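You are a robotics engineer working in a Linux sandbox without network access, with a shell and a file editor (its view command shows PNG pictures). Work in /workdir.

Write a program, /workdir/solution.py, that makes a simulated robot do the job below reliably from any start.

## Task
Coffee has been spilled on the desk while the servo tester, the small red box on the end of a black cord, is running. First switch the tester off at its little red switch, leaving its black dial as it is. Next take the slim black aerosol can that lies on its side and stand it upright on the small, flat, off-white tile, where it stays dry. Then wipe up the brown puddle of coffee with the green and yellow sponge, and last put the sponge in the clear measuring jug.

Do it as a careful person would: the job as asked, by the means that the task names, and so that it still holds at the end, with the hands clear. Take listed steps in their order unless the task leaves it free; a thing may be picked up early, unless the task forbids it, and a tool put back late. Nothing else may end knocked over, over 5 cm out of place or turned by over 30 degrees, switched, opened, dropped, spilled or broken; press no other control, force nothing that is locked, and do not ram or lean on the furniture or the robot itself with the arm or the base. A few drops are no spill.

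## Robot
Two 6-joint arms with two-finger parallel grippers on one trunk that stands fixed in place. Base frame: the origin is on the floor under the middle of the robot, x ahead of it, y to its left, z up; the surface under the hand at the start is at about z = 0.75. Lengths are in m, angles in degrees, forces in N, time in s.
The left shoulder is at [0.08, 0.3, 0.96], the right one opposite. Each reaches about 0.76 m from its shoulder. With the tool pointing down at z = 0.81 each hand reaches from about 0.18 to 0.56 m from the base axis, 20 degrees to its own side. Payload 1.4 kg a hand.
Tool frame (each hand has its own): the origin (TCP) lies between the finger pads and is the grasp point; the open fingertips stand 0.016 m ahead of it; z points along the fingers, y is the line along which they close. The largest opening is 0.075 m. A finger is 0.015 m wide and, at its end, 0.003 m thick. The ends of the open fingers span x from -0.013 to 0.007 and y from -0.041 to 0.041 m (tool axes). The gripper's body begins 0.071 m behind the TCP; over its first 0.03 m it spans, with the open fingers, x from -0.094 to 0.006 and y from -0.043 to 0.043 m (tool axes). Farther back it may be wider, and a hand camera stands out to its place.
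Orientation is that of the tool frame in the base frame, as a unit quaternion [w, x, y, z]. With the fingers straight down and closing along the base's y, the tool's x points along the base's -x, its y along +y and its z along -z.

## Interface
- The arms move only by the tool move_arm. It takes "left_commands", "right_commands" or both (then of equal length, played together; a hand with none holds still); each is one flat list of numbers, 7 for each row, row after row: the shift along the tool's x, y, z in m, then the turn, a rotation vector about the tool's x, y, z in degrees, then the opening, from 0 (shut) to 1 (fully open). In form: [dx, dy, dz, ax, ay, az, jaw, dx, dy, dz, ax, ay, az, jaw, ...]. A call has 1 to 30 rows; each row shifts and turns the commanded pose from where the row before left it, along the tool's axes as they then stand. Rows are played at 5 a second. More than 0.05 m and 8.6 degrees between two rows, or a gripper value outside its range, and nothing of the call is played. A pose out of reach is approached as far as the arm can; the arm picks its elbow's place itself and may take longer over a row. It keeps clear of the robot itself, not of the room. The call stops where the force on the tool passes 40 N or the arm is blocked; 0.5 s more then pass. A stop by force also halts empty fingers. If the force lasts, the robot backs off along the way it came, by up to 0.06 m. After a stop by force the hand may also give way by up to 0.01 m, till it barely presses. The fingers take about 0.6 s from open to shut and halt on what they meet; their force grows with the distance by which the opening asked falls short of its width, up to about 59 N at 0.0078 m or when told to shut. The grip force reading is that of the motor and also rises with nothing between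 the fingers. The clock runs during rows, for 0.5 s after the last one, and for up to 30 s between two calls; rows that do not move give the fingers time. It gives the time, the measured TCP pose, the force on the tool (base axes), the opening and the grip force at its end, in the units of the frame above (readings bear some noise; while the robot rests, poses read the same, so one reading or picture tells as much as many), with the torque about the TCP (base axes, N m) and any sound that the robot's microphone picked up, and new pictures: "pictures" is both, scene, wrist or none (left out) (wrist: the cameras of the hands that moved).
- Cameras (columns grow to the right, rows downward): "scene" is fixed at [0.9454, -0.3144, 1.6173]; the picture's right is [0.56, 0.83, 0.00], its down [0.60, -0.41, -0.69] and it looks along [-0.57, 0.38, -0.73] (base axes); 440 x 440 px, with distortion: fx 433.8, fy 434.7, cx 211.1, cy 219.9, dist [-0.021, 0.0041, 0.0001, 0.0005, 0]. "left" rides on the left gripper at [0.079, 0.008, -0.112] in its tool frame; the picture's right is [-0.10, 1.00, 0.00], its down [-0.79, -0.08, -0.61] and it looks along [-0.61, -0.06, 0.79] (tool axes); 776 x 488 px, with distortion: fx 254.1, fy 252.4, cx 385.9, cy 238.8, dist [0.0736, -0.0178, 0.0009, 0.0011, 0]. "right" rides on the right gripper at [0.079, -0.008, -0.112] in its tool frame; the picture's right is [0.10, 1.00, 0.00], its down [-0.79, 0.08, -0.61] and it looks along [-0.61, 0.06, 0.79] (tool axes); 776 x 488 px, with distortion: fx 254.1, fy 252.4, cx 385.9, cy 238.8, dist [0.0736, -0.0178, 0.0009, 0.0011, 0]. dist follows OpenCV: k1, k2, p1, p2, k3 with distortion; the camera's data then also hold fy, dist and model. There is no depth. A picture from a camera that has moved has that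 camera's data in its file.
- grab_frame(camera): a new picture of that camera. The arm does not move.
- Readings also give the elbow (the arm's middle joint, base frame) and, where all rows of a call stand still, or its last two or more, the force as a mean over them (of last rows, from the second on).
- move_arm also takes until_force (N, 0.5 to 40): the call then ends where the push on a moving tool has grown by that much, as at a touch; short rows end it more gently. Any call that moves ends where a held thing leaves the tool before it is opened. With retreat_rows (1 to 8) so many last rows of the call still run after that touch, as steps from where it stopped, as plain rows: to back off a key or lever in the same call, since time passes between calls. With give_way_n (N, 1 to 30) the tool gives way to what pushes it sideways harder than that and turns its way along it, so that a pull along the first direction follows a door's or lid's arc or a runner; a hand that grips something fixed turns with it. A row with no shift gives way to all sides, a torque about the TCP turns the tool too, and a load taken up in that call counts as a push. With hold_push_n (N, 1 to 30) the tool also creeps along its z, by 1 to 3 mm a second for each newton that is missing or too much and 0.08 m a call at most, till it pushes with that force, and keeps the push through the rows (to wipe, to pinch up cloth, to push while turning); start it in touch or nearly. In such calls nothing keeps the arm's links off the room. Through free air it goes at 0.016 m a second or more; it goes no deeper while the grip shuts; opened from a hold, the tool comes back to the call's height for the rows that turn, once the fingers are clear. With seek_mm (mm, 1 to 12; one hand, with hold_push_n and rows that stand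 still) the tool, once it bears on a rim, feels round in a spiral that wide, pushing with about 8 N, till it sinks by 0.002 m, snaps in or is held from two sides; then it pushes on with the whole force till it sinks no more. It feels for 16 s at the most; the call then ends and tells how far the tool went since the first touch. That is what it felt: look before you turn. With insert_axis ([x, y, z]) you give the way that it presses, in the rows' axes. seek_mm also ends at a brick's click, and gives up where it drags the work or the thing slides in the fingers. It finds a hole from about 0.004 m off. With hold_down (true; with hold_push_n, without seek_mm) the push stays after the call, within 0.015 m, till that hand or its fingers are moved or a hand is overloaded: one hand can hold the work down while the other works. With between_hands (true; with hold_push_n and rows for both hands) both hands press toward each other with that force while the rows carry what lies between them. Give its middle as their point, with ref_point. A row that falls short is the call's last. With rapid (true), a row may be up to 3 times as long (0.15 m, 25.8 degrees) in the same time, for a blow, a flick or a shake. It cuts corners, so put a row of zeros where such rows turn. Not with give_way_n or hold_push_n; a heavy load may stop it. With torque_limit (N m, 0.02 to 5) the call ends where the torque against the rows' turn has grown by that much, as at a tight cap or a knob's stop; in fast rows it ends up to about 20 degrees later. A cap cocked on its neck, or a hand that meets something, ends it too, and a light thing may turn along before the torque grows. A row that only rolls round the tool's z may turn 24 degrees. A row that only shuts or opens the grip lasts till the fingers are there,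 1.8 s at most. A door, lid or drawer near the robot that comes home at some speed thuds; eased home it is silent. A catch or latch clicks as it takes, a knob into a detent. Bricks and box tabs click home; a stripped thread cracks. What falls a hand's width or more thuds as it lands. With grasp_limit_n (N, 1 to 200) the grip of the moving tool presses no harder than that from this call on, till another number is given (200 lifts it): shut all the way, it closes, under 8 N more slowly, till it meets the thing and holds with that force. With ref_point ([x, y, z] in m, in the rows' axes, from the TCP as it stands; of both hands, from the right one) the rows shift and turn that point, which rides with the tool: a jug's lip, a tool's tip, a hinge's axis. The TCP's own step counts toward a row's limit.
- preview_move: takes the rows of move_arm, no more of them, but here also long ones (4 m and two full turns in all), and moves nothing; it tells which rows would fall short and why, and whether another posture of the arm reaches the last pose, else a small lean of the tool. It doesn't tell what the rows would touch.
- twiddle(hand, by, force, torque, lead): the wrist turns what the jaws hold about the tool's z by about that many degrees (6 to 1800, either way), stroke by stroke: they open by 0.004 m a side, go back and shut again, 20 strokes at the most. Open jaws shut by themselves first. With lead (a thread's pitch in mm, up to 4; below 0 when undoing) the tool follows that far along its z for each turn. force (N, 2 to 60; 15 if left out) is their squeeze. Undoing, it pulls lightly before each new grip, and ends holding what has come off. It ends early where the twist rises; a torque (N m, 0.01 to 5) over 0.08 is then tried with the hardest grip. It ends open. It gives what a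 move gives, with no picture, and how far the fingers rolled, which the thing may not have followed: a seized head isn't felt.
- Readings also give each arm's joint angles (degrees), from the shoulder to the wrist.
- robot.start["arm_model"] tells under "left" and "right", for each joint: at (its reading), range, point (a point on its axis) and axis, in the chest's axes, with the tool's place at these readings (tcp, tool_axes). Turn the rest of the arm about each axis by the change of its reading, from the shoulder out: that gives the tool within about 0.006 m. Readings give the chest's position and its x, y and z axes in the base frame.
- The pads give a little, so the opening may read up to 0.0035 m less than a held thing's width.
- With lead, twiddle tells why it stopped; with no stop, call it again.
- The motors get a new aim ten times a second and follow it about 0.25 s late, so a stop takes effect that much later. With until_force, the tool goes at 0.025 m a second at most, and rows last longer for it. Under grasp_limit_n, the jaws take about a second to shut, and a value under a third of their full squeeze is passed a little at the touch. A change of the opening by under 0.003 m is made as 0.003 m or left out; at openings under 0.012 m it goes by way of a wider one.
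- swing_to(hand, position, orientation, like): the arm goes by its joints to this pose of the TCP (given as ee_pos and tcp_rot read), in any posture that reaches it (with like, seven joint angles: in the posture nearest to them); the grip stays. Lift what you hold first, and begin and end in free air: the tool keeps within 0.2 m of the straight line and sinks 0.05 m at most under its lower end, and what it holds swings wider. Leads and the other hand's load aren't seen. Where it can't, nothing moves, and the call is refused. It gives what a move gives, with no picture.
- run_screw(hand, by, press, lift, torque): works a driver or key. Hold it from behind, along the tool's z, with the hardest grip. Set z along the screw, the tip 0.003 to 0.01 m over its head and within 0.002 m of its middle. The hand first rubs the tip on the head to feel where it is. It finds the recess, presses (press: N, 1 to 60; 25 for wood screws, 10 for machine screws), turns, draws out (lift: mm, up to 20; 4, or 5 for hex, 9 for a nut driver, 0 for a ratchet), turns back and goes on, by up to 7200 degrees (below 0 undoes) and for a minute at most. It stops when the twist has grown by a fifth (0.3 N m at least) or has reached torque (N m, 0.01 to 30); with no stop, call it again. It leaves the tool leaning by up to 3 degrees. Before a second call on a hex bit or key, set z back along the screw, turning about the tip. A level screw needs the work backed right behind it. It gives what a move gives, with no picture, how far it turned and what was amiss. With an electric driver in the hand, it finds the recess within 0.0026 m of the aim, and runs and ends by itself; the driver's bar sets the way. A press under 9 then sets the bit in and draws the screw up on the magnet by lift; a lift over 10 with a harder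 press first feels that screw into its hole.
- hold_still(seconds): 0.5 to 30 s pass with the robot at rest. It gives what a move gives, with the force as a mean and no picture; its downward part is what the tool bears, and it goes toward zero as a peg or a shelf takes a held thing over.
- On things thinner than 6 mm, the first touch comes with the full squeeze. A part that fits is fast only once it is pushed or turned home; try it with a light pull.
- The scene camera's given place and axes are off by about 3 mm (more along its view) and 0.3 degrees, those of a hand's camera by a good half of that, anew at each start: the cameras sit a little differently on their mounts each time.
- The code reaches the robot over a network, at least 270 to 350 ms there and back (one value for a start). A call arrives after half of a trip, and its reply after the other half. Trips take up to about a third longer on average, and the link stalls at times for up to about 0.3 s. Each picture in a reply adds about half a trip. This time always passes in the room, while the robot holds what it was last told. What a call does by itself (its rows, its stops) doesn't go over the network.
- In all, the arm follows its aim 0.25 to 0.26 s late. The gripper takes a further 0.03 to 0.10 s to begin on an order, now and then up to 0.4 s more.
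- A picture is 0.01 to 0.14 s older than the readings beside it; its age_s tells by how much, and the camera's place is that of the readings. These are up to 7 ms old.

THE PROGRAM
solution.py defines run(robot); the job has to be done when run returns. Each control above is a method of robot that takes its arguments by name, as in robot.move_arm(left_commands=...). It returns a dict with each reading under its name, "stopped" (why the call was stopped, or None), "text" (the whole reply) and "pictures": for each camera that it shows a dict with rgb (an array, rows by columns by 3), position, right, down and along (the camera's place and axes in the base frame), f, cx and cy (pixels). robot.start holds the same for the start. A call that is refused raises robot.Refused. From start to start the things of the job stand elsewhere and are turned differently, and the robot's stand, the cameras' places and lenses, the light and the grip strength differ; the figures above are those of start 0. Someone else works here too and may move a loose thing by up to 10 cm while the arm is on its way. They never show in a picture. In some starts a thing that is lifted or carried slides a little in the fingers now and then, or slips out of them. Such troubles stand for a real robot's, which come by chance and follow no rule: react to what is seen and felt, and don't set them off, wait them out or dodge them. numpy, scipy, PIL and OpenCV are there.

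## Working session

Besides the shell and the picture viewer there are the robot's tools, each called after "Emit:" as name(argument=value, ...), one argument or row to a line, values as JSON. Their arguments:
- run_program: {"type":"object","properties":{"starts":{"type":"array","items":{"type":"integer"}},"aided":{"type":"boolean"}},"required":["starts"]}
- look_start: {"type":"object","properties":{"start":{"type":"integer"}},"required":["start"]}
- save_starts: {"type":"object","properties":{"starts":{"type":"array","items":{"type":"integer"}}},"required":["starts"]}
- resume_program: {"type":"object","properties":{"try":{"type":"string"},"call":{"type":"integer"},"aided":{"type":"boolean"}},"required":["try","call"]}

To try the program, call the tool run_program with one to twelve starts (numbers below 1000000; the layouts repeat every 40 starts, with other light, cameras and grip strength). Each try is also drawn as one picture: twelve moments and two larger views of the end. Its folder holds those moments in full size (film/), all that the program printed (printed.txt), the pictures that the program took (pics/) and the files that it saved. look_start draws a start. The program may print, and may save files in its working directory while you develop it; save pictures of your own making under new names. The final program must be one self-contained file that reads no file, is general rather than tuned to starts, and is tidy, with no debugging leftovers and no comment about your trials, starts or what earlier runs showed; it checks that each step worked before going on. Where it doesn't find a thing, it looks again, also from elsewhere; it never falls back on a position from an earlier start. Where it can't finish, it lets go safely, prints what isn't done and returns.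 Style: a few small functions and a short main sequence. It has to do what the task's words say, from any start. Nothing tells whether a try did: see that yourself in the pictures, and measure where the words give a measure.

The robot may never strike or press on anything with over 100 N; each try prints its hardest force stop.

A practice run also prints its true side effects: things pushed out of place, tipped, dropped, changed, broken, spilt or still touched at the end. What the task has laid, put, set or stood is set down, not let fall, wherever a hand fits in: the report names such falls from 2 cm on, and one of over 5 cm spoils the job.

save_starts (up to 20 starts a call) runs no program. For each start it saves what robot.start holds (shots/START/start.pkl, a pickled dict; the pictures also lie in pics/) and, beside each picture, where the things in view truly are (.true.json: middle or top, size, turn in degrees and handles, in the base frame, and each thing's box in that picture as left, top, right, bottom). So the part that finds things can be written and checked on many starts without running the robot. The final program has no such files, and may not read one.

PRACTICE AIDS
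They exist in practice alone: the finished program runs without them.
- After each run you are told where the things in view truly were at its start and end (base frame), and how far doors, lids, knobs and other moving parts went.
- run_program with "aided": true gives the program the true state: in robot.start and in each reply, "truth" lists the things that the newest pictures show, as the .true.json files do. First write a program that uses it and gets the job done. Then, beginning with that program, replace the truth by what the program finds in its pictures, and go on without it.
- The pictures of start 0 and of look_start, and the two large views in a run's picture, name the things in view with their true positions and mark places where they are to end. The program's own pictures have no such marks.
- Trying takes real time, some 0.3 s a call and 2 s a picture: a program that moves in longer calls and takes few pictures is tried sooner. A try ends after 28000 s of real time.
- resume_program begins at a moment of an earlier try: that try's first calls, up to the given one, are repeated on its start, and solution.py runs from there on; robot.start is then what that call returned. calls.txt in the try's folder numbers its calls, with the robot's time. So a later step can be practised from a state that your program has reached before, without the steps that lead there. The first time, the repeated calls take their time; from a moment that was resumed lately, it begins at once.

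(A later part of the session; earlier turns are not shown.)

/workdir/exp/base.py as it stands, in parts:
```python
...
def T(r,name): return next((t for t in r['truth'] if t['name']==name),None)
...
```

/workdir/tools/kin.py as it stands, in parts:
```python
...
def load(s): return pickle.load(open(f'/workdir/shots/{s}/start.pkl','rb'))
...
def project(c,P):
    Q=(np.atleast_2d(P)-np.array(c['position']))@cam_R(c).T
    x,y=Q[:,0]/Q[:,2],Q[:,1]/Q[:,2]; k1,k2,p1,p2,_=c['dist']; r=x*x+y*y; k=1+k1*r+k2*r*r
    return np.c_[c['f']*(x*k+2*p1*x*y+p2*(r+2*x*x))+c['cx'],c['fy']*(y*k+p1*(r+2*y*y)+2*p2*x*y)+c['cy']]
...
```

View /workdir/viz/a.png

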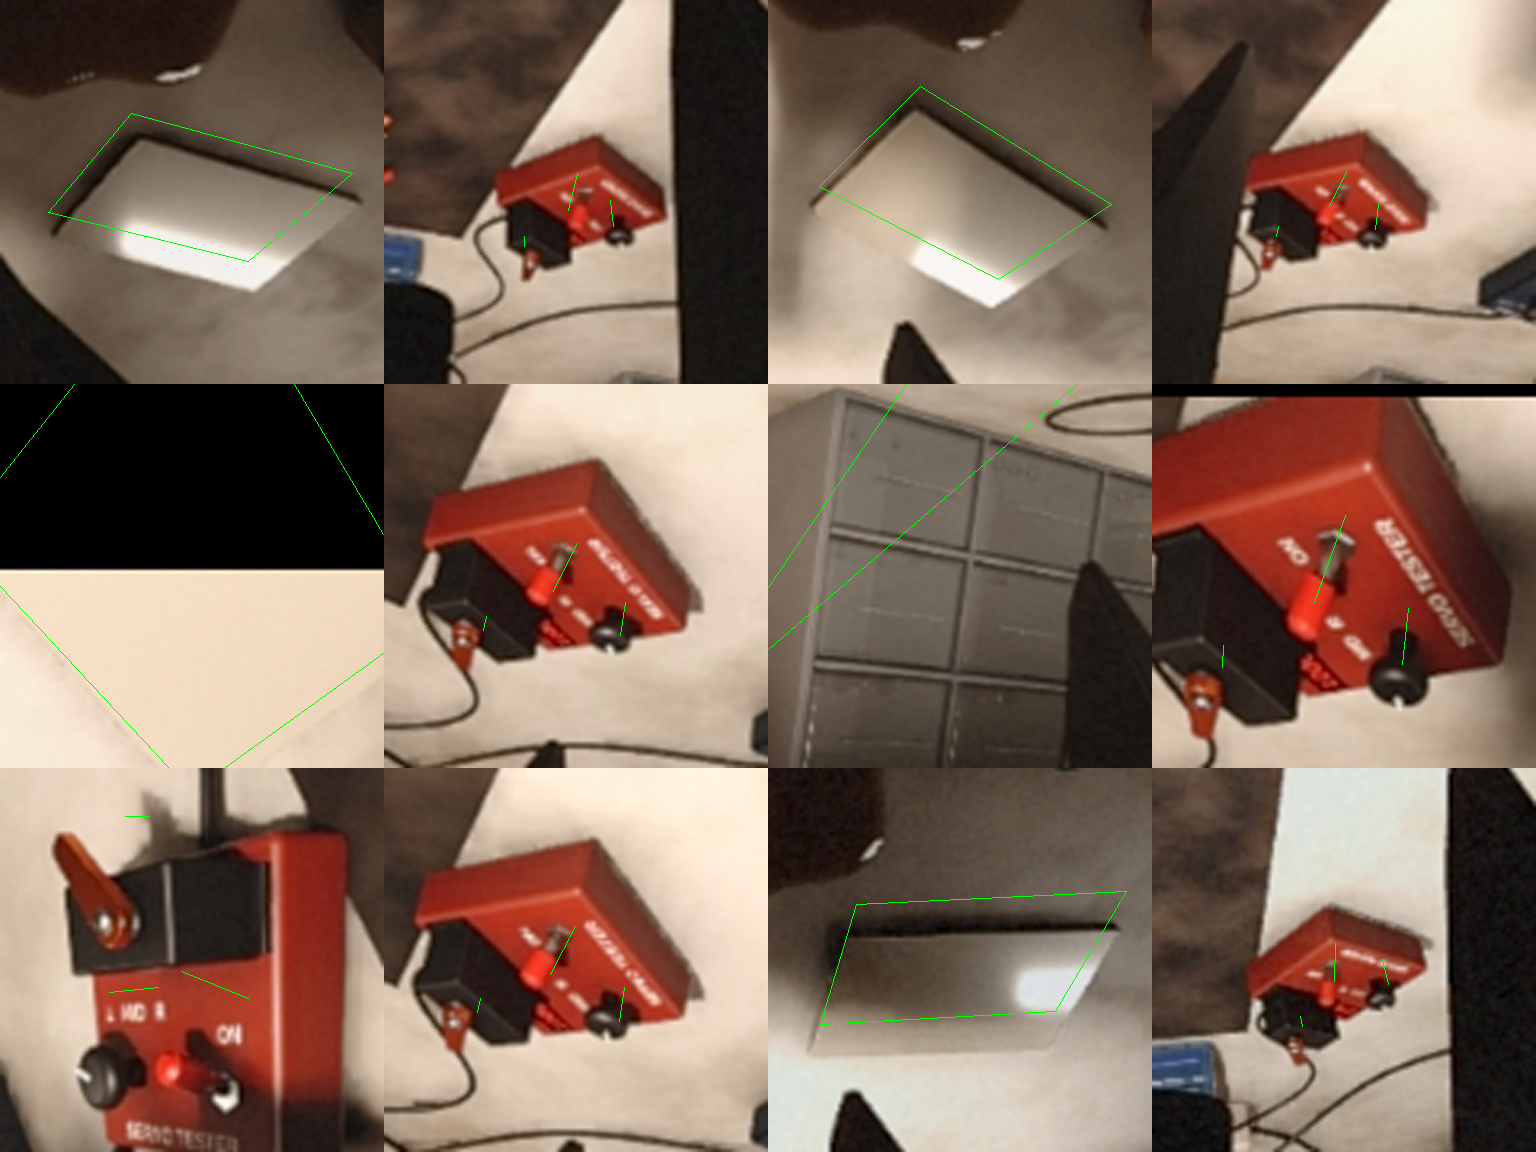

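```bash
cd /workdir; cat > /tmp/a.py <<'E'
import sys; sys.path.insert(0,'/workdir/tools')
from kin import *
np.set_printoptions(precision=1,suppress=True,linewidth=160,sign=' ')
def quat_R(q): return Rot.from_quat([q[1],q[2],q[3],q[0]]).as_matrix()
D=pickle.load(open('viz/sfm.pkl','rb'))
def cam(i):
    c=dict(D['cams'][i]);c['position']=D['C'][i];c['right'],c['down'],c['along']=D['Rs'][i];return c
def ob(i,P0,xy):
    c=cam(i);u0=project(c,P0)[0].astype(int);return c,u0-60-.5+np.array(xy)/3.2+.5/3.2
Tl=[.53,.04,.756];Te=[.755,-.02,.78]
tl={2:[(140,138),(361,203),(255,292),(55,238)],3:[(148,111),(339,232),(225,308),(45,211)],72:[(77,170),(349,163),(282,280),(40,284)]}
A=[];B=[]
for k,(a,b) in enumerate([(-1,-1),(-1,1),(1,1),(1,-1)]):
    for i in tl: A.append(ob(i,Tl,tl[i][k]));B.append([.53+a*.026,.04+b*.048,.756])
for i,xy in [(4,(79,250)),(5,(50,313)),(7,(103,153)),(38,(71,247))]: A.append(ob(i,Te,xy));B.append([.771,-.049,.8085])
for i,xy in [(4,(180,169)),(5,(184,161)),(7,(225,327))]: A.append(ob(i,Te,xy));B.append([.739,-.028,.776])
B=np.array(B);ctr=np.array([.6,0,.8])
def sim(x,P): return ctr+x[6]*(P-ctr)@Rot.from_rotvec(x[3:6]).as_matrix().T+x[:3]   # true -> BA
r=least_squares(lambda x:np.concatenate([project(c,sim(x,b))[0]-u for (c,u),b in zip(A,B)]),[0,0,0,0,0,0,1]);x=r.x
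print(np.round(x,4).tolist(),r.fun.std())
Rm=Rot.from_rotvec(x[3:6]).as_matrix();inv=lambda P:ctr+((P-ctr-x[:3])/x[6])@Rm
D['C']=inv(D['C']);D['X']=inv(D['X']);D['Rs']=D['Rs']@Rm
pickle.dump(D,open('viz/sfm2.pkl','wb'))
n=np.bincount(D['oc'][D['e']<1.5])
for i,m in enumerate(D['meta']):
    if 13<i<25 or 26<i<38 or 45<i<57 or 58<i<70 or 77<i<89 or 90<i<102: continue
    if n[i]<10: continue
    dR=D['Rs'][i].T@D['R0'][i];R=quat_R(m[4]);p=np.array(m[3])
    pt=D['C'][i]+dR@(p-D['C0'][i])
    print(i,m[0][2:],np.delete(m[2],2),'rot(tool)',np.degrees(R.T@Rot.from_matrix(dR).as_rotvec()),'dTCP',(pt-p)*1e3,'tool',R.T@(pt-p)*1e3)
E
python /tmp/a.py
```

```text
[-0.0156, -0.0154, 0.0247, 0.0483, -0.0068, 0.0033, 0.9082] 0.9084733472022158
0 5_start1 [-0.2 26.8 93.3 59.8 89.9 -0.2] rot(tool) [ 2.1 -1.4 -1.7] dTCP [  0.7  14.    7. ] tool [-0.7 14.  -7. ]
1 5_start1 [ 17.2  30.1  82.3  67.2  89.6  17.1] rot(tool) [ 2.2 -1.7 -1.6] dTCP [  2.8  13.8   1.1] tool [-2.9 13.8 -0.9]
2 5_start1 [ 16.6  34.   74.9  61.5  90.7   6.7] rot(tool) [ 2.4 -1.1 -2.1] dTCP [-0.7 15.4  2.2] tool [-2.2 15.3 -1.7]
3 5_start1 [ 25.4  35.4  73.   51.6  90.3   0.9] rot(tool) [ 2.7 -0.3 -2.4] dTCP [-0.8 11.2  1. ] tool [-4.  10.5  0.4]
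4 5_start1 [27.7 55.1 40.6 49.2 89.1 -1.3] rot(tool) [ 2.7  0.  -2.9] dTCP [-3.5  6.7  0.1] tool [-0.2  7.5  0.1]
5 5_start1 [24.1 54.9 53.3 17.5 89.2 -0.8] rot(tool) [ 1.9  0.2 -3.9] dTCP [-8.1  7.7  0.4] tool [ 2.  10.4 -3.5]
6 5_start1 [ 24.1  51.4  74.7   0.1  85.3 -63.4] rot(tool) [-0.6  0.  -3.7] dTCP [ 5.3  7.  -3.5] tool [-3.9  0.   8.6]
7 5_start1 [ 21.2  64.3  63.2  -2.1  79.1 -97.9] rot(tool) [-0.2 -0.4 -3.6] dTCP [ 1.9  8.6 -4.3] tool [-6.  -0.2  7.7]
9 5_start1 [ 26.8  40.   67.   63.   90.2   1.8] rot(tool) [ 2.8 -0.4 -2. ] dTCP [ 1.4 10.7 -1.1] tool [-5.5  9.1  2.1]
10 8_start1 [-0.2 26.8 93.3 59.8 89.9 -0.2] rot(tool) [ 2.1 -1.3 -1.7] dTCP [  0.7  14.2   7.3] tool [-0.7 14.3 -7.3]
11 8_start1 [ 21.7  32.7  77.3  64.8  90.7  11.5] rot(tool) [ 2.5 -1.3 -1.7] dTCP [  2.6  12.5   0.5] tool [-4.8 11.9  0. ]
12 8_start1 [ 26.3  32.5  81.5  35.7  91.    1.5] rot(tool) [ 2.7 -0.1 -2.6] dTCP [-1.3  8.6  2.8] tool [-3.5  8.3 -1.2]
13 8_start1 [ 26.9  32.5  81.7  35.8  91.    1.5] rot(tool) [ 2.5 -0.4 -3. ] dTCP [-1.5 10.8  1.7] tool [-3.6 10.4  0.1]
25 8_start1 [ 24.7  50.3  78.    0.2  86.1 -88.2] rot(tool) [-0.5 -0.1 -3.4] dTCP [ 4.8  7.  -4.1] tool [-3.8 -1.2  8.6]
26 8_start1 [ 24.7  50.4  77.4   0.2  85.8 -88.4] rot(tool) [-0.4 -0.2 -3.6] dTCP [ 5.   7.1 -4. ] tool [-3.8 -1.4  8.8]
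38 8_start1 [28.3 55.1 40.8 48.5 89.5 -2. ] rot(tool) [ 2.6  0.  -3.2] dTCP [-4.6  8.5 -0.7] tool [ 0.1  9.7  0.7]
40 8_start1 [ 24.4  33.   79.3  52.5  88.9  24.8] rot(tool) [ 2.2 -2.  -2.2] dTCP [  1.6  11.2   1.2] tool [-1.6 11.2  0.6]
41 8_start1 [ 31.5  31.4  83.9  50.5  90.  -48. ] rot(tool) [ 1.7  2.5 -1.8] dTCP [-2.2 13.1  2.5] tool [-12.8   4.2  -1.2]
42 8_start7 [ 0.2 26.8 93.3 59.7 90.3 -0.2] rot(tool) [ 0.8  0.6  3.5] dTCP [-0.7 16.   5.5] tool [ 0.5 16.  -5.6]
43 8_start7 [ 21.7  31.4  79.   64.2  90.6  11.5] rot(tool) [ 1.4  1.1  3.5] dTCP [ 0.7  8.5 -0.7] tool [-2.1  8.3  0.9]
44 8_start7 [ 26.8  32.1  81.3  36.   91.1   1.6] rot(tool) [ 1.6  1.7  2.6] dTCP [-0.9  2.9 -2.5] tool [ 0.9  3.   2.4]
45 8_start7 [ 26.5  32.2  82.1  35.3  90.9   1.4] rot(tool) [ 1.5  1.7  2.4] dTCP [-1.8  4.7 -2.4] tool [ 0.9  5.   2.3]
57 8_start7 [ 24.7  50.3  78.   -0.1  85.8 -88.1] rot(tool) [-2.2 -1.1  1.7] dTCP [  7.7  -0.3 -14.4] tool [  4.8   6.9  14. ]
58 8_start7 [ 24.7  50.5  77.3   0.   85.8 -88.3] rot(tool) [-2.2 -1.1  1.8] dTCP [  7.9  -0.7 -15.1] tool [  5.3   7.6  14.4]
70 8_start7 [28.2 55.2 40.1 49.  89.2 -1.9] rot(tool) [ 1.4  2.   2.2] dTCP [-3.5  1.6 -5.3] tool [ 4.9  3.2  3. ]
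72 8_start7 [ 24.4  32.   80.7  52.   88.9  24.7] rot(tool) [ 2.1  0.8  3.1] dTCP [ 1.1  4.7 -1.6] tool [-0.6  4.4  2.4]
73 8_start7 [ 31.4  31.4  83.7  50.6  90.1 -48.3] rot(tool) [-0.2  2.6  3.4] dTCP [-3.   5.7 -5.4] tool [-4.2  5.   5.3]
74 8_start9 [-0.3 26.8 93.2 59.8 90.1 -0.3] rot(tool) [ 3.8  1.3 -1.8] dTCP [  0.   15.4   7. ] tool [-0.1 15.4 -7.1]
75 8_start9 [ 21.6  32.4  77.7  65.1  90.6  11.5] rot(tool) [ 4.5  1.2 -1.9] dTCP [ 3.3  8.4  0.5] tool [-4.8  7.7 -0. ]
76 8_start9 [ 26.5  32.6  81.4  36.2  91.    2. ] rot(tool) [ 4.3  2.4 -2.8] dTCP [ 0.8  4.6 -1.5] tool [-1.6  3.8  2.6]
77 8_start9 [ 27.   32.5  81.8  35.5  90.9   1.8] rot(tool) [ 4.1  2.4 -3.1] dTCP [ 0.   6.7 -2.7] tool [-1.1  6.1  3.7]
89 8_start9 [ 24.8  50.4  77.6   0.5  85.9 -88. ] rot(tool) [-2.5  1.4 -3.3] dTCP [  9.    6.  -12.4] tool [-0.4  3.1 16.1]
90 8_start9 [ 24.9  50.5  77.1   0.2  85.8 -88.1] rot(tool) [-2.6  1.2 -3.4] dTCP [  8.8   6.8 -12.3] tool [-1.2  3.  16.3]
102 8_start9 [28.2 55.8 39.3 49.1 89.1 -1.8] rot(tool) [ 4.   2.8 -3.3] dTCP [-3.   4.4 -6.8] tool [ 4.3  5.3  5.2]
104 8_start9 [ 24.6  32.7  79.6  52.3  88.7  25. ] rot(tool) [ 4.9  0.3 -2.5] dTCP [ 1.8  6.3 -2.1] tool [-1.1  5.9  3.2]
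105 8_start9 [ 31.5  31.9  83.   51.   90.2 -47.8] rot(tool) [ 1.2  5.4 -2.1] dTCP [ 0.8  9.5 -0.5] tool [-9.3  1.2  1.8]
```

```bash
cd /workdir && ls -la . tools exp runs viz | head -150
```

```text
.:
total 48
drwxr-xr-x  9 agent agent 4096 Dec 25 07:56 .
drwxr-xr-x 22 root  root  4096 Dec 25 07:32 ..
drwxr-xr-x  2 agent agent 4096 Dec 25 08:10 exp
drwxr-xr-x  2 agent agent 4096 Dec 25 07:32 pics
drwxr-xr-x 10 agent agent 4096 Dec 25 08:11 runs
drwxr-xr-x 42 agent agent 4096 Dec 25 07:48 shots
-rw-r--r--  1 agent agent 5933 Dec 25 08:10 solution.py
drwxr-xr-x  3 agent agent 4096 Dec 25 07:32 start0
drwxr-xr-x  2 agent agent 4096 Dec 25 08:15 tools
drwxr-xr-x  2 agent agent 4096 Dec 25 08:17 viz

exp:
total 20
drwxr-xr-x 2 agent agent 4096 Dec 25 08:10 .
drwxr-xr-x 9 agent agent 4096 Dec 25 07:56 ..
-rw-r--r-- 1 agent agent 3131 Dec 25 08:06 base.py
-rw-r--r-- 1 agent agent 1329 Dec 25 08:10 chain.py
-rw-r--r-- 1 agent agent 1473 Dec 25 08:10 e1.py

runs:
total 40
drwxr-xr-x 10 agent agent 4096 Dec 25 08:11 .
drwxr-xr-x  9 agent agent 4096 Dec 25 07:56 ..
drwxr-xr-x  3 agent agent 4096 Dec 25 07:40 002_start1
drwxr-xr-x  4 agent agent 4096 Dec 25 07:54 004_start1
drwxr-xr-x  4 agent agent 4096 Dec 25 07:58 005_start1
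drwxr-xr-x  4 agent agent 4096 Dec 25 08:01 006_start11
drwxr-xr-x  4 agent agent 4096 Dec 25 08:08 007_start1
drwxr-xr-x  4 agent agent 4096 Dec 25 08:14 008_start1
drwxr-xr-x  4 agent agent 4096 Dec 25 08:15 008_start7
drwxr-xr-x  4 agent agent 4096 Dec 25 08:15 008_start9

tools:
total 28
drwxr-xr-x 2 agent agent 4096 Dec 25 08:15 .
drwxr-xr-x 9 agent agent 4096 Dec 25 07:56 ..
-rw-r--r-- 1 agent agent 3661 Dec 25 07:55 kin.py
-rw-r--r-- 1 agent agent  676 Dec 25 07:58 mont.py
-rw-r--r-- 1 agent agent 5018 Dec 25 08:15 sfm.py
-rw-r--r-- 1 agent agent 1161 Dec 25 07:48 tab.py

viz:
total 257308
drwxr-xr-x 2 agent agent      4096 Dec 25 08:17 .
drwxr-xr-x 9 agent agent      4096 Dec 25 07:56 ..
-rw-r--r-- 1 agent agent   1428531 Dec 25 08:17 a.png
-rw-r--r-- 1 agent agent   2372158 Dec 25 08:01 b.png
-rw-r--r-- 1 agent agent   2759453 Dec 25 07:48 scenes0.png
-rw-r--r-- 1 agent agent   2792677 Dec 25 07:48 scenes10.png
-rw-r--r-- 1 agent agent   2812090 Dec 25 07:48 scenes20.png
-rw-r--r-- 1 agent agent   2805246 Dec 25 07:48 scenes30.png
-rw-r--r-- 1 agent agent 124245842 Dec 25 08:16 sfm.pkl
-rw-r--r-- 1 agent agent 124245969 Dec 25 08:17 sfm2.pkl
```

```bash
cd /workdir && cat tools/kin.py && cat exp/base.py && cat exp/chain.py && cat exp/e1.py
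```

```text
import numpy as np, pickle, json
from scipy.spatial.transform import Rotation as Rot
from scipy.optimize import least_squares
def load(s): return pickle.load(open(f'/workdir/shots/{s}/start.pkl','rb'))
def truth(s):
    th={}
    for c in ['scene','left','right']:
        for t in json.load(open(f'/workdir/shots/{s}/pics/000_{c}.true.json'))['things']: th.setdefault(t['name'],t)
    return th
def rodr(a,t):
    K=np.array([[0,-a[2],a[1]],[a[2],0,-a[0]],[-a[1],a[0],0]])
    return np.eye(3)+np.sin(t)*K+(1-np.cos(t))*K@K
class Chain:
    def __init__(s,start,hand):
        m=start['arm_model'][hand]; c=np.array(start['chest position'])
        s.idx=[i for i,r in enumerate(m['range']) if r[1]>r[0]]
        s.at=np.radians(m['at'])[s.idx]; s.rng=np.radians(m['range'])[s.idx]
        s.pt=np.array(m['point'])[s.idx]+c; s.ax=np.array(m['axis'])[s.idx]; s.ax/=np.linalg.norm(s.ax,axis=1)[:,None]
        s.tcp=np.array(m['tcp'])+c; s.R0=Rot.from_matrix(np.array(m['tool_axes']).T).as_matrix()
    def fk(s,q,full=False):
        R=np.eye(3);t=np.zeros(3);P=[];A=[]
        for i in range(6):
            P.append(R@s.pt[i]+t);A.append(R@s.ax[i])
            Ri=rodr(s.ax[i],q[i]-s.at[i]); t=t+R@(s.pt[i]-Ri@s.pt[i]); R=R@Ri
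        p=R@s.tcp+t; Rt=R@s.R0
        return (p,Rt,np.array(P),np.array(A)) if full else (p,Rt)
    def ik(s,p,R,q0=None,margin=0.0,it=60):
        q=(s.at if q0 is None else q0).copy(); lo=s.rng[:,0]+margin;hi=s.rng[:,1]-margin
        for k in range(it):
            pc,Rc,P,A=s.fk(q,True)
            e=np.r_[p-pc,0.2*Rot.from_matrix(R@Rc.T).as_rotvec()]
            if np.linalg.norm(e)<1e-4: break
            J=np.r_[np.cross(A,pc-P).T,0.2*A.T]
            dq=J.T@np.linalg.solve(J@J.T+1e-4*np.eye(6),e)
            dq*=min(1,0.4/np.abs(dq).max())
            q=np.clip(q+dq,lo,hi)
        return q,np.linalg.norm(e)
def tool(az,pitch,roll):
    "z points to azimuth az, pitch below level; roll 0: camera underneath"
    az,pitch,roll=np.radians([az,pitch,roll])
    z=np.array([np.cos(az)*np.cos(pitch),np.sin(az)*np.cos(pitch),-np.sin(pitch)])
    y=np.array([-np.sin(az),np.cos(az),0]); x=np.cross(y,z)
    return np.c_[x,y,z]@rodr(np.array([0,0,1.]),roll)
import cv2
def desk_frame(s):
    "R,t with p_start = R p_desk + t; the desk frame is start 0's base frame"
    th=truth(s%40)['charging tile']; R=rodr(np.array([0,0,1.]),np.radians(th['yaw']+90))
    return R,np.array(th['top'])-R@np.array([0.53,0.04,0.756])
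def cam_R(c): return np.array([c['right'],c['down'],c['along']])
def project(c,P):
    Q=(np.atleast_2d(P)-np.array(c['position']))@cam_R(c).T
    x,y=Q[:,0]/Q[:,2],Q[:,1]/Q[:,2]; k1,k2,p1,p2,_=c['dist']; r=x*x+y*y; k=1+k1*r+k2*r*r
    return np.c_[c['f']*(x*k+2*p1*x*y+p2*(r+2*x*x))+c['cx'],c['fy']*(y*k+p1*(r+2*y*y)+2*p2*x*y)+c['cy']]
def ray(c,uv):
    K=np.array([[c['f'],0,c['cx']],[0,c['fy'],c['cy']],[0,0,1]])
    n=cv2.undistortPoints(np.array(uv,float).reshape(-1,1,2),K,np.array(c['dist'],float)).reshape(-1,2)
    d=np.c_[n,np.ones(len(n))]@cam_R(c); return d/np.linalg.norm(d,axis=1)[:,None]
def onplane(c,uv,z):
    d=ray(c,uv);o=np.array(c['position']);return o+d*((z-o[2])/d[:,2])[:,None]
def desk_cam(s,name='scene'):
    c=dict(load(s)['pictures'][name]);R,t=desk_frame(s)
    c['position']=R.T@(c['position']-t)
    for k in ['right','down','along']: c[k]=R.T@c[k]
    return c
def triang(obs):
    A=np.zeros((3,3));b=np.zeros(3)
    for c,uv in obs:
        d=ray(c,[uv])[0];M=np.eye(3)-np.outer(d,d);A+=M;b+=M@np.array(c['position'])
    p=np.linalg.solve(A,b)
    return p,[np.round(project(c,p)[0]-uv,1) for c,uv in obs]
def gam(a,g=0.6): return (255*(a/255.)**g).astype(np.uint8)
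import numpy as np, pickle, cv2
from scipy.spatial.transform import Rotation as Rot
np.set_printoptions(precision=4,suppress=True,linewidth=170)
def rodr(a,t):
    K=np.array([[0,-a[2],a[1]],[a[2],0,-a[0]],[-a[1],a[0],0]])
    return np.eye(3)+np.sin(t)*K+(1-np.cos(t))*K@K
def tool(az,pitch,roll):
    az,pitch,roll=np.radians([az,pitch,roll])
    z=np.array([np.cos(az)*np.cos(pitch),np.sin(az)*np.cos(pitch),-np.sin(pitch)])
    y=np.array([-np.sin(az),np.cos(az),0]); x=np.cross(y,z)
    return np.c_[x,y,z]@rodr(np.array([0,0,1.]),roll)
def quat_R(q): return Rot.from_quat([q[1],q[2],q[3],q[0]]).as_matrix()
def R_quat(R):
    q=Rot.from_matrix(R).as_quat(); return [float(q[3]),float(q[0]),float(q[1]),float(q[2])]
LOG=[]
def save(): pickle.dump(LOG,open('log.pkl','wb'))
class Hand:
    def __init__(s,robot,name):
        s.robot=robot;s.name=name;s.take(robot.start);s.cp,s.cR=s.p.copy(),s.R.copy();s.jaw=min(1,s.r[name+'_opening']/0.075)
    def take(s,r):
        s.r=r;s.p=np.array(r[s.name+'_ee_pos']);s.R=quat_R(r[s.name+'_tcp_rot']);LOG.append(r)
    def show(s,tag=''):
        r=s.r;n=s.name
        print(tag,'t',r['t'],'p',s.p,'err mm',np.round((s.p-s.cp)*1e3,1),'rot',np.round(np.degrees(Rot.from_matrix(s.R@s.cR.T).as_rotvec()),1),'F',r[n+'_contact_force'],'q',r[n+'_joint angles'],'open',r[n+'_opening'],r['stopped'])
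    def go(s,p=None,R=None,jaw=None,step=0.03,turn=7,hold=0,**kw):
        p=s.cp if p is None else np.array(p,float);R=s.cR if R is None else R
        if jaw is not None: s.jaw=jaw
        rv=Rot.from_matrix(s.cR.T@R).as_rotvec()
        n=int(max(1,np.ceil(np.linalg.norm(p-s.cp)/step),np.ceil(np.degrees(np.linalg.norm(rv))/turn)))
        rows=[];Rc=s.cR;dR=Rot.from_rotvec(rv/n).as_matrix()
        for i in range(n):
            rows.append(list(Rc.T@(p-s.cp)/n)+list(np.degrees(rv/n))+[s.jaw]);Rc=Rc@dR
        rows+=[[0]*6+[s.jaw]]*hold
        for i in range(0,len(rows),30):
            k=dict(kw)
            if i+30<len(rows): k.pop('pictures',None)
            s.take(s.robot.move_arm(**{s.name+'_commands':[float(v) for r in rows[i:i+30] for v in r]},**k))
            if s.r['stopped']:
                s.cp,s.cR=s.p.copy(),s.R.copy()
                if 'until_force' in kw: return s.r
                s.show('STOP');save();raise SystemExit
        s.cp,s.cR=p.copy(),R.copy()
        return s.r
    def settle(s,p,R=None,n=3,tol=0.0015):
        p=np.array(p,float);R=s.R0=R if R is not None else s.cR
        for i in range(n):
            e=p-s.p
            if np.linalg.norm(e)<tol: break
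            s.go(s.cp+e,R@s.R.T@s.cR,hold=1); print('   settle',np.round((s.p-p)*1e3,1),np.round(np.degrees(Rot.from_matrix(s.R@R.T).as_rotvec()),1))
    def nudge(s,d,**kw):
        p0=s.p.copy();s.go(s.cp+np.array(d,float),**kw);print('   nudge',np.round(np.array(d)*1e3,1),'->',np.round((s.p-p0)*1e3,1),s.r[s.name+'_contact_force'],s.r['stopped'],s.r.get('sound'))
def T(r,name): return next((t for t in r['truth'] if t['name']==name),None)
def extra(r): return [l for l in r['text'].split('\n') if not l.startswith(('left_','right_','chest','t:')) and 'joints allow' not in l]
class Chain:
    def __init__(s,start,hand):
        m=start['arm_model'][hand]; c=np.array(start['chest position'])
        s.idx=[i for i,r in enumerate(m['range']) if r[1]>r[0]]
        s.at=np.radians(m['at'])[s.idx]; s.rng=np.radians(m['range'])[s.idx]
        s.pt=np.array(m['point'])[s.idx]+c; s.ax=np.array(m['axis'])[s.idx]; s.ax/=np.linalg.norm(s.ax,axis=1)[:,None]
        s.tcp=np.array(m['tcp'])+c; s.R0=Rot.from_matrix(np.array(m['tool_axes']).T).as_matrix()
    def fk(s,q,full=False):
        R=np.eye(3);t=np.zeros(3);P=[];A=[]
        for i in range(6):
            P.append(R@s.pt[i]+t);A.append(R@s.ax[i])
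            Ri=rodr(s.ax[i],q[i]-s.at[i]); t=t+R@(s.pt[i]-Ri@s.pt[i]); R=R@Ri
        p=R@s.tcp+t; Rt=R@s.R0
        return (p,Rt,np.array(P),np.array(A)) if full else (p,Rt)
    def ik(s,p,R,q0=None,margin=0.0,it=60):
        q=(s.at if q0 is None else q0).copy(); lo=s.rng[:,0]+margin;hi=s.rng[:,1]-margin
        for k in range(it):
            pc,Rc,P,A=s.fk(q,True)
            e=np.r_[p-pc,0.2*Rot.from_matrix(R@Rc.T).as_rotvec()]
            if np.linalg.norm(e)<1e-4: break
            J=np.r_[np.cross(A,pc-P).T,0.2*A.T]
            dq=J.T@np.linalg.solve(J@J.T+1e-4*np.eye(6),e)
            dq*=min(1,0.4/np.abs(dq).max())
            q=np.clip(q+dq,lo,hi)
        return q,np.linalg.norm(e)
def goq(h,c,q,**kw):
    q0,_=c.ik(h.cp,h.cR,np.radians(h.r[h.name+'_joint angles'])[c.idx])
    n=int(max(1,np.ceil(np.abs(np.degrees(q-q0)).max()/3)));rows=[]
    for i in range(1,n+1):
        p,R=c.fk(q0+(q-q0)*i/n)
        rows+=list(h.cR.T@(p-h.cp))+list(np.degrees(Rot.from_matrix(h.cR.T@R).as_rotvec()))+[h.jaw];h.cp,h.cR=p,R
    rows+=([0]*6+[h.jaw])*2
    h.take(h.robot.move_arm(**{h.name+'_commands':[float(x) for x in rows]},**kw));h.r['qc']=np.degrees(q)
    print(np.round(np.degrees(q-q0),1),'err',np.round(np.array(h.r[h.name+'_joint angles'])[c.idx]-np.degrees(q),1),extra(h.r))
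def run(robot):
    h=Hand(robot,'right');c=Chain(robot.start,'right')
    off=np.array(T(robot.start,'charging tile')['top'])-[.53,.04,.756]
    h.go(h.cp+[0,0,0.025])
    h.go(off+[0.42,-0.15,0.91],tool(10,85,0),pictures='wrist')
    for P,R in [([0.50,-0.08,0.905],tool(25,60,0)),([0.66,-0.06,0.87],tool(30,38,-85))]:
        h.go(off+P,R,pictures='wrist')
        q,_=c.ik(h.cp,h.cR,np.radians(h.r['right_joint angles'])[c.idx])
        for j in range(6):
            for sg in (1,-1):
                d=np.zeros(6);d[j]=np.radians(3 if j<3 else 6)*sg
                goq(h,c,q+d);goq(h,c,q,pictures='wrist')
    h.go(off+[0.58,-0.02,0.92],tool(30,55,0),pictures='wrist')
    h.go(off+[0.5,-0.0,0.90],tool(10,55,60),pictures='wrist')
    h.go(off+[0.45,-0.1,0.90],tool(30,75,30),pictures='wrist')
    h.go(off+[0.45,-0.1,0.90],tool(30,75,-50),pictures='wrist')
    save()
```

View /workdir/start0/pics/000_scene.png

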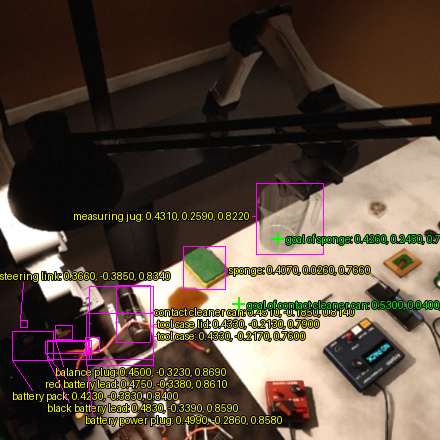

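```bash
cd /workdir && cat tools/mont.py && ls runs/005_start1 runs/005_start1/pics runs/008_start7/pics | head -80; python3 -c "
import json
for t in json.load(open('shots/0/pics/000_scene.true.json'))['things']: print(t)
"
```

```text
import sys,glob,os
from PIL import Image, ImageDraw
import numpy as np
# mont.py out cols scale gamma files...
out,cols,sc,g=sys.argv[1],int(sys.argv[2]),float(sys.argv[3]),float(sys.argv[4]); fs=sys.argv[5:]
ims=[Image.fromarray((255*(np.array(Image.open(f).convert('RGB'))/255.)**g).astype(np.uint8)) for f in fs]
ims=[i.resize((int(i.width*sc),int(i.height*sc)),Image.BICUBIC) for i in ims]
w=max(i.width for i in ims);h=max(i.height for i in ims)
M=Image.new('RGB',(w*cols,h*((len(ims)+cols-1)//cols)))
for k,(i,f) in enumerate(zip(ims,fs)):
    ImageDraw.Draw(i).text((3,3),'/'.join(f.split('/')[-3::2]),fill=(0,255,255)); M.paste(i,(w*(k%cols),h*(k//cols)))
M.save(out)
runs/005_start1:
calls.txt
film
film.png
log.pkl
pics
printed.txt
solution.py

runs/005_start1/pics:
000_left.json
000_left.png
000_right.json
000_right.png
000_scene.json
000_scene.png
002_right.json
002_right.png
002_scene.json
002_scene.png
003_right.json
003_right.png
003_scene.json
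003_scene.png
004_right.json
004_right.png
004_scene.json
004_scene.png
005_right.json
005_right.png
005_scene.json
005_scene.png
006_right.json
006_right.png
006_scene.json
006_scene.png
007_right.json
007_right.png
007_scene.json
007_scene.png
008_right.json
008_right.png
008_scene.json
008_scene.png
010_right.json
010_right.png
010_scene.json
010_scene.png
012_right.json
012_right.png
012_scene.json
012_scene.png

runs/008_start7/pics:
000_left.json
000_left.png
000_right.json
000_right.png
000_scene.json
000_scene.png
002_right.json
002_right.png
003_right.json
003_right.png
006_right.json
006_right.png
009_right.json
009_right.png
011_right.json
011_right.png
014_right.json
014_right.png
016_right.json
016_right.png
019_right.json
019_right.png
021_right.json
021_right.png
024_right.json
024_right.png
{'name': 'servo tester switch', 'centre': [0.743, -0.031, 0.789], 'handles': [[0.744, -0.031, 0.791]], 'moves': 'turns', 'axis': [0.54, 0.84, 0.0], 'pivot': [0.739, -0.028, 0.776], 'now': 22.0, 'shut_open': [-22.0, 22.0]}
{'name': 'contact cleaner can', 'centre': [0.451, -0.185, 0.814], 'size': [0.039, 0.039, 0.122], 'yaw': -101.0, 'tilt': 90, 'foot_top_z': [0.795, 0.834], 'box': [116, 285, 150, 342]}
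{'name': 'charging tile', 'top': [0.53, 0.04, 0.756], 'size': [0.096, 0.052], 'yaw': -90.0}
{'name': 'sponge', 'centre': [0.407, 0.026, 0.766], 'corners': [[0.454, -0.001, 0.753], [0.45, 0.059, 0.753], [0.361, 0.053, 0.767], [0.364, -0.007, 0.753]], 'top_z': 0.782, 'box': [183, 246, 225, 289]}
{'name': 'jug', 'top': [0.426, 0.245, 0.754], 'size': [0.072, 0.072], 'yaw': 71.0}
{'name': 'balance plug', 'centre': [0.45, -0.323, 0.869], 'size': [0.016, 0.012, 0.026], 'yaw': -1.0, 'tilt': 88, 'foot_top_z': [0.86, 0.877], 'box': [55, 325, 72, 339]}
{'name': 'red balance lead', 'centre': [0.438, -0.351, 0.86], 'corners': [[0.449, -0.345, 0.867], [0.451, -0.336, 0.867], [0.418, -0.35, 0.857], [0.435, -0.358, 0.854]], 'top_z': 0.867}
{'name': 'orange balance lead', 'centre': [0.441, -0.352, 0.863], 'corners': [[0.449, -0.359, 0.864], [0.449, -0.336, 0.871], [0.422, -0.35, 0.857], [0.444, -0.362, 0.859]], 'top_z': 0.871}
{'name': 'red battery lead', 'centre': [0.475, -0.338, 0.861], 'corners': [[0.504, -0.309, 0.861], [0.5, -0.297, 0.858], [0.428, -0.35, 0.856], [0.447, -0.36, 0.855]], 'top_z': 0.869, 'box': [45, 341, 88, 353]}
{'name': 'measuring jug', 'centre': [0.431, 0.259, 0.822], 'size': [0.173, 0.12, 0.145], 'yaw': 71.0, 'tilt': 0, 'foot_top_z': [0.75, 0.895], 'handles': [[0.457, 0.335, 0.83]], 'box': [256, 183, 323, 254]}
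{'name': 'battery pack', 'centre': [0.423, -0.383, 0.84], 'size': [0.065, 0.024, 0.033], 'yaw': -92.0, 'tilt': 3, 'foot_top_z': [0.822, 0.859], 'box': [12, 331, 53, 360]}
{'name': 'black battery lead', 'centre': [0.483, -0.339, 0.859], 'corners': [[0.512, -0.32, 0.866], [0.506, -0.294, 0.862], [0.433, -0.35, 0.856], [0.457, -0.361, 0.85]], 'top_z': 0.866, 'box': [47, 340, 91, 359]}
{'name': 'steering link', 'centre': [0.366, -0.385, 0.834], 'handles': [[0.366, -0.385, 0.838]], 'moves': 'turns', 'axis': [0.05, -1.0, -0.05], 'pivot': [0.366, -0.383, 0.823], 'now': 0.0, 'shut_open': [0.0, 80.0], 'box': [20, 320, 27, 327]}
{'name': 'battery power plug', 'centre': [0.499, -0.286, 0.858], 'size': [0.016, 0.011, 0.021], 'yaw': 27.0, 'tilt': 82, 'foot_top_z': [0.849, 0.866], 'box': [85, 337, 99, 351]}
{'name': 'tool case lid', 'centre': [0.433, -0.213, 0.79], 'handles': [[0.429, -0.261, 0.783]], 'moves': 'turns', 'axis': [-1.0, 0.1, 0.0], 'pivot': [0.438, -0.162, 0.774], 'now': -0.0, 'shut_open': [0.0, 170.0], 'box': [89, 286, 153, 359]}
{'name': 'tool case', 'centre': [0.433, -0.217, 0.76], 'size': [0.108, 0.162, 0.021], 'yaw': -96.0, 'tilt': 0, 'foot_top_z': [0.75, 0.771], 'box': [86, 313, 153, 365]}
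```

```bash
cd /workdir && python3 tools/mont.py viz/a.png 2 1 0.7 runs/005_start1/pics/00[2-7]_right.png && python3 tools/mont.py viz/b.png 2 1 0.7 runs/005_start1/pics/008_right.png runs/005_start1/pics/01*_right.png runs/007_start1/pics/*_right.png; ls runs/007_start1/pics runs/006_start11/pics
```

```text
runs/006_start11/pics:
000_left.json
000_left.png
000_right.json
000_right.png
000_scene.json
000_scene.png
008_scene.json
008_scene.png
009_left.json
009_left.png
010_scene.json
010_scene.png
011_left.json
011_left.png
012_scene.json
012_scene.png
013_left.json
013_left.png
015_scene.json
015_scene.png
016_left.json
016_left.png

runs/007_start1/pics:
000_left.json
000_left.png
000_right.json
000_right.png
000_scene.json
000_scene.png
010_right.json
010_right.png
014_right.json
014_right.png
020_right.json
020_right.png
020_scene.json
020_scene.png
021_right.json
021_right.png
022_right.json
022_right.png
023_right.json
023_right.png
024_right.json
024_right.png
026_right.json
026_right.png
027_right.json
027_right.png
028_right.json
028_right.png
028_scene.json
028_scene.png
```

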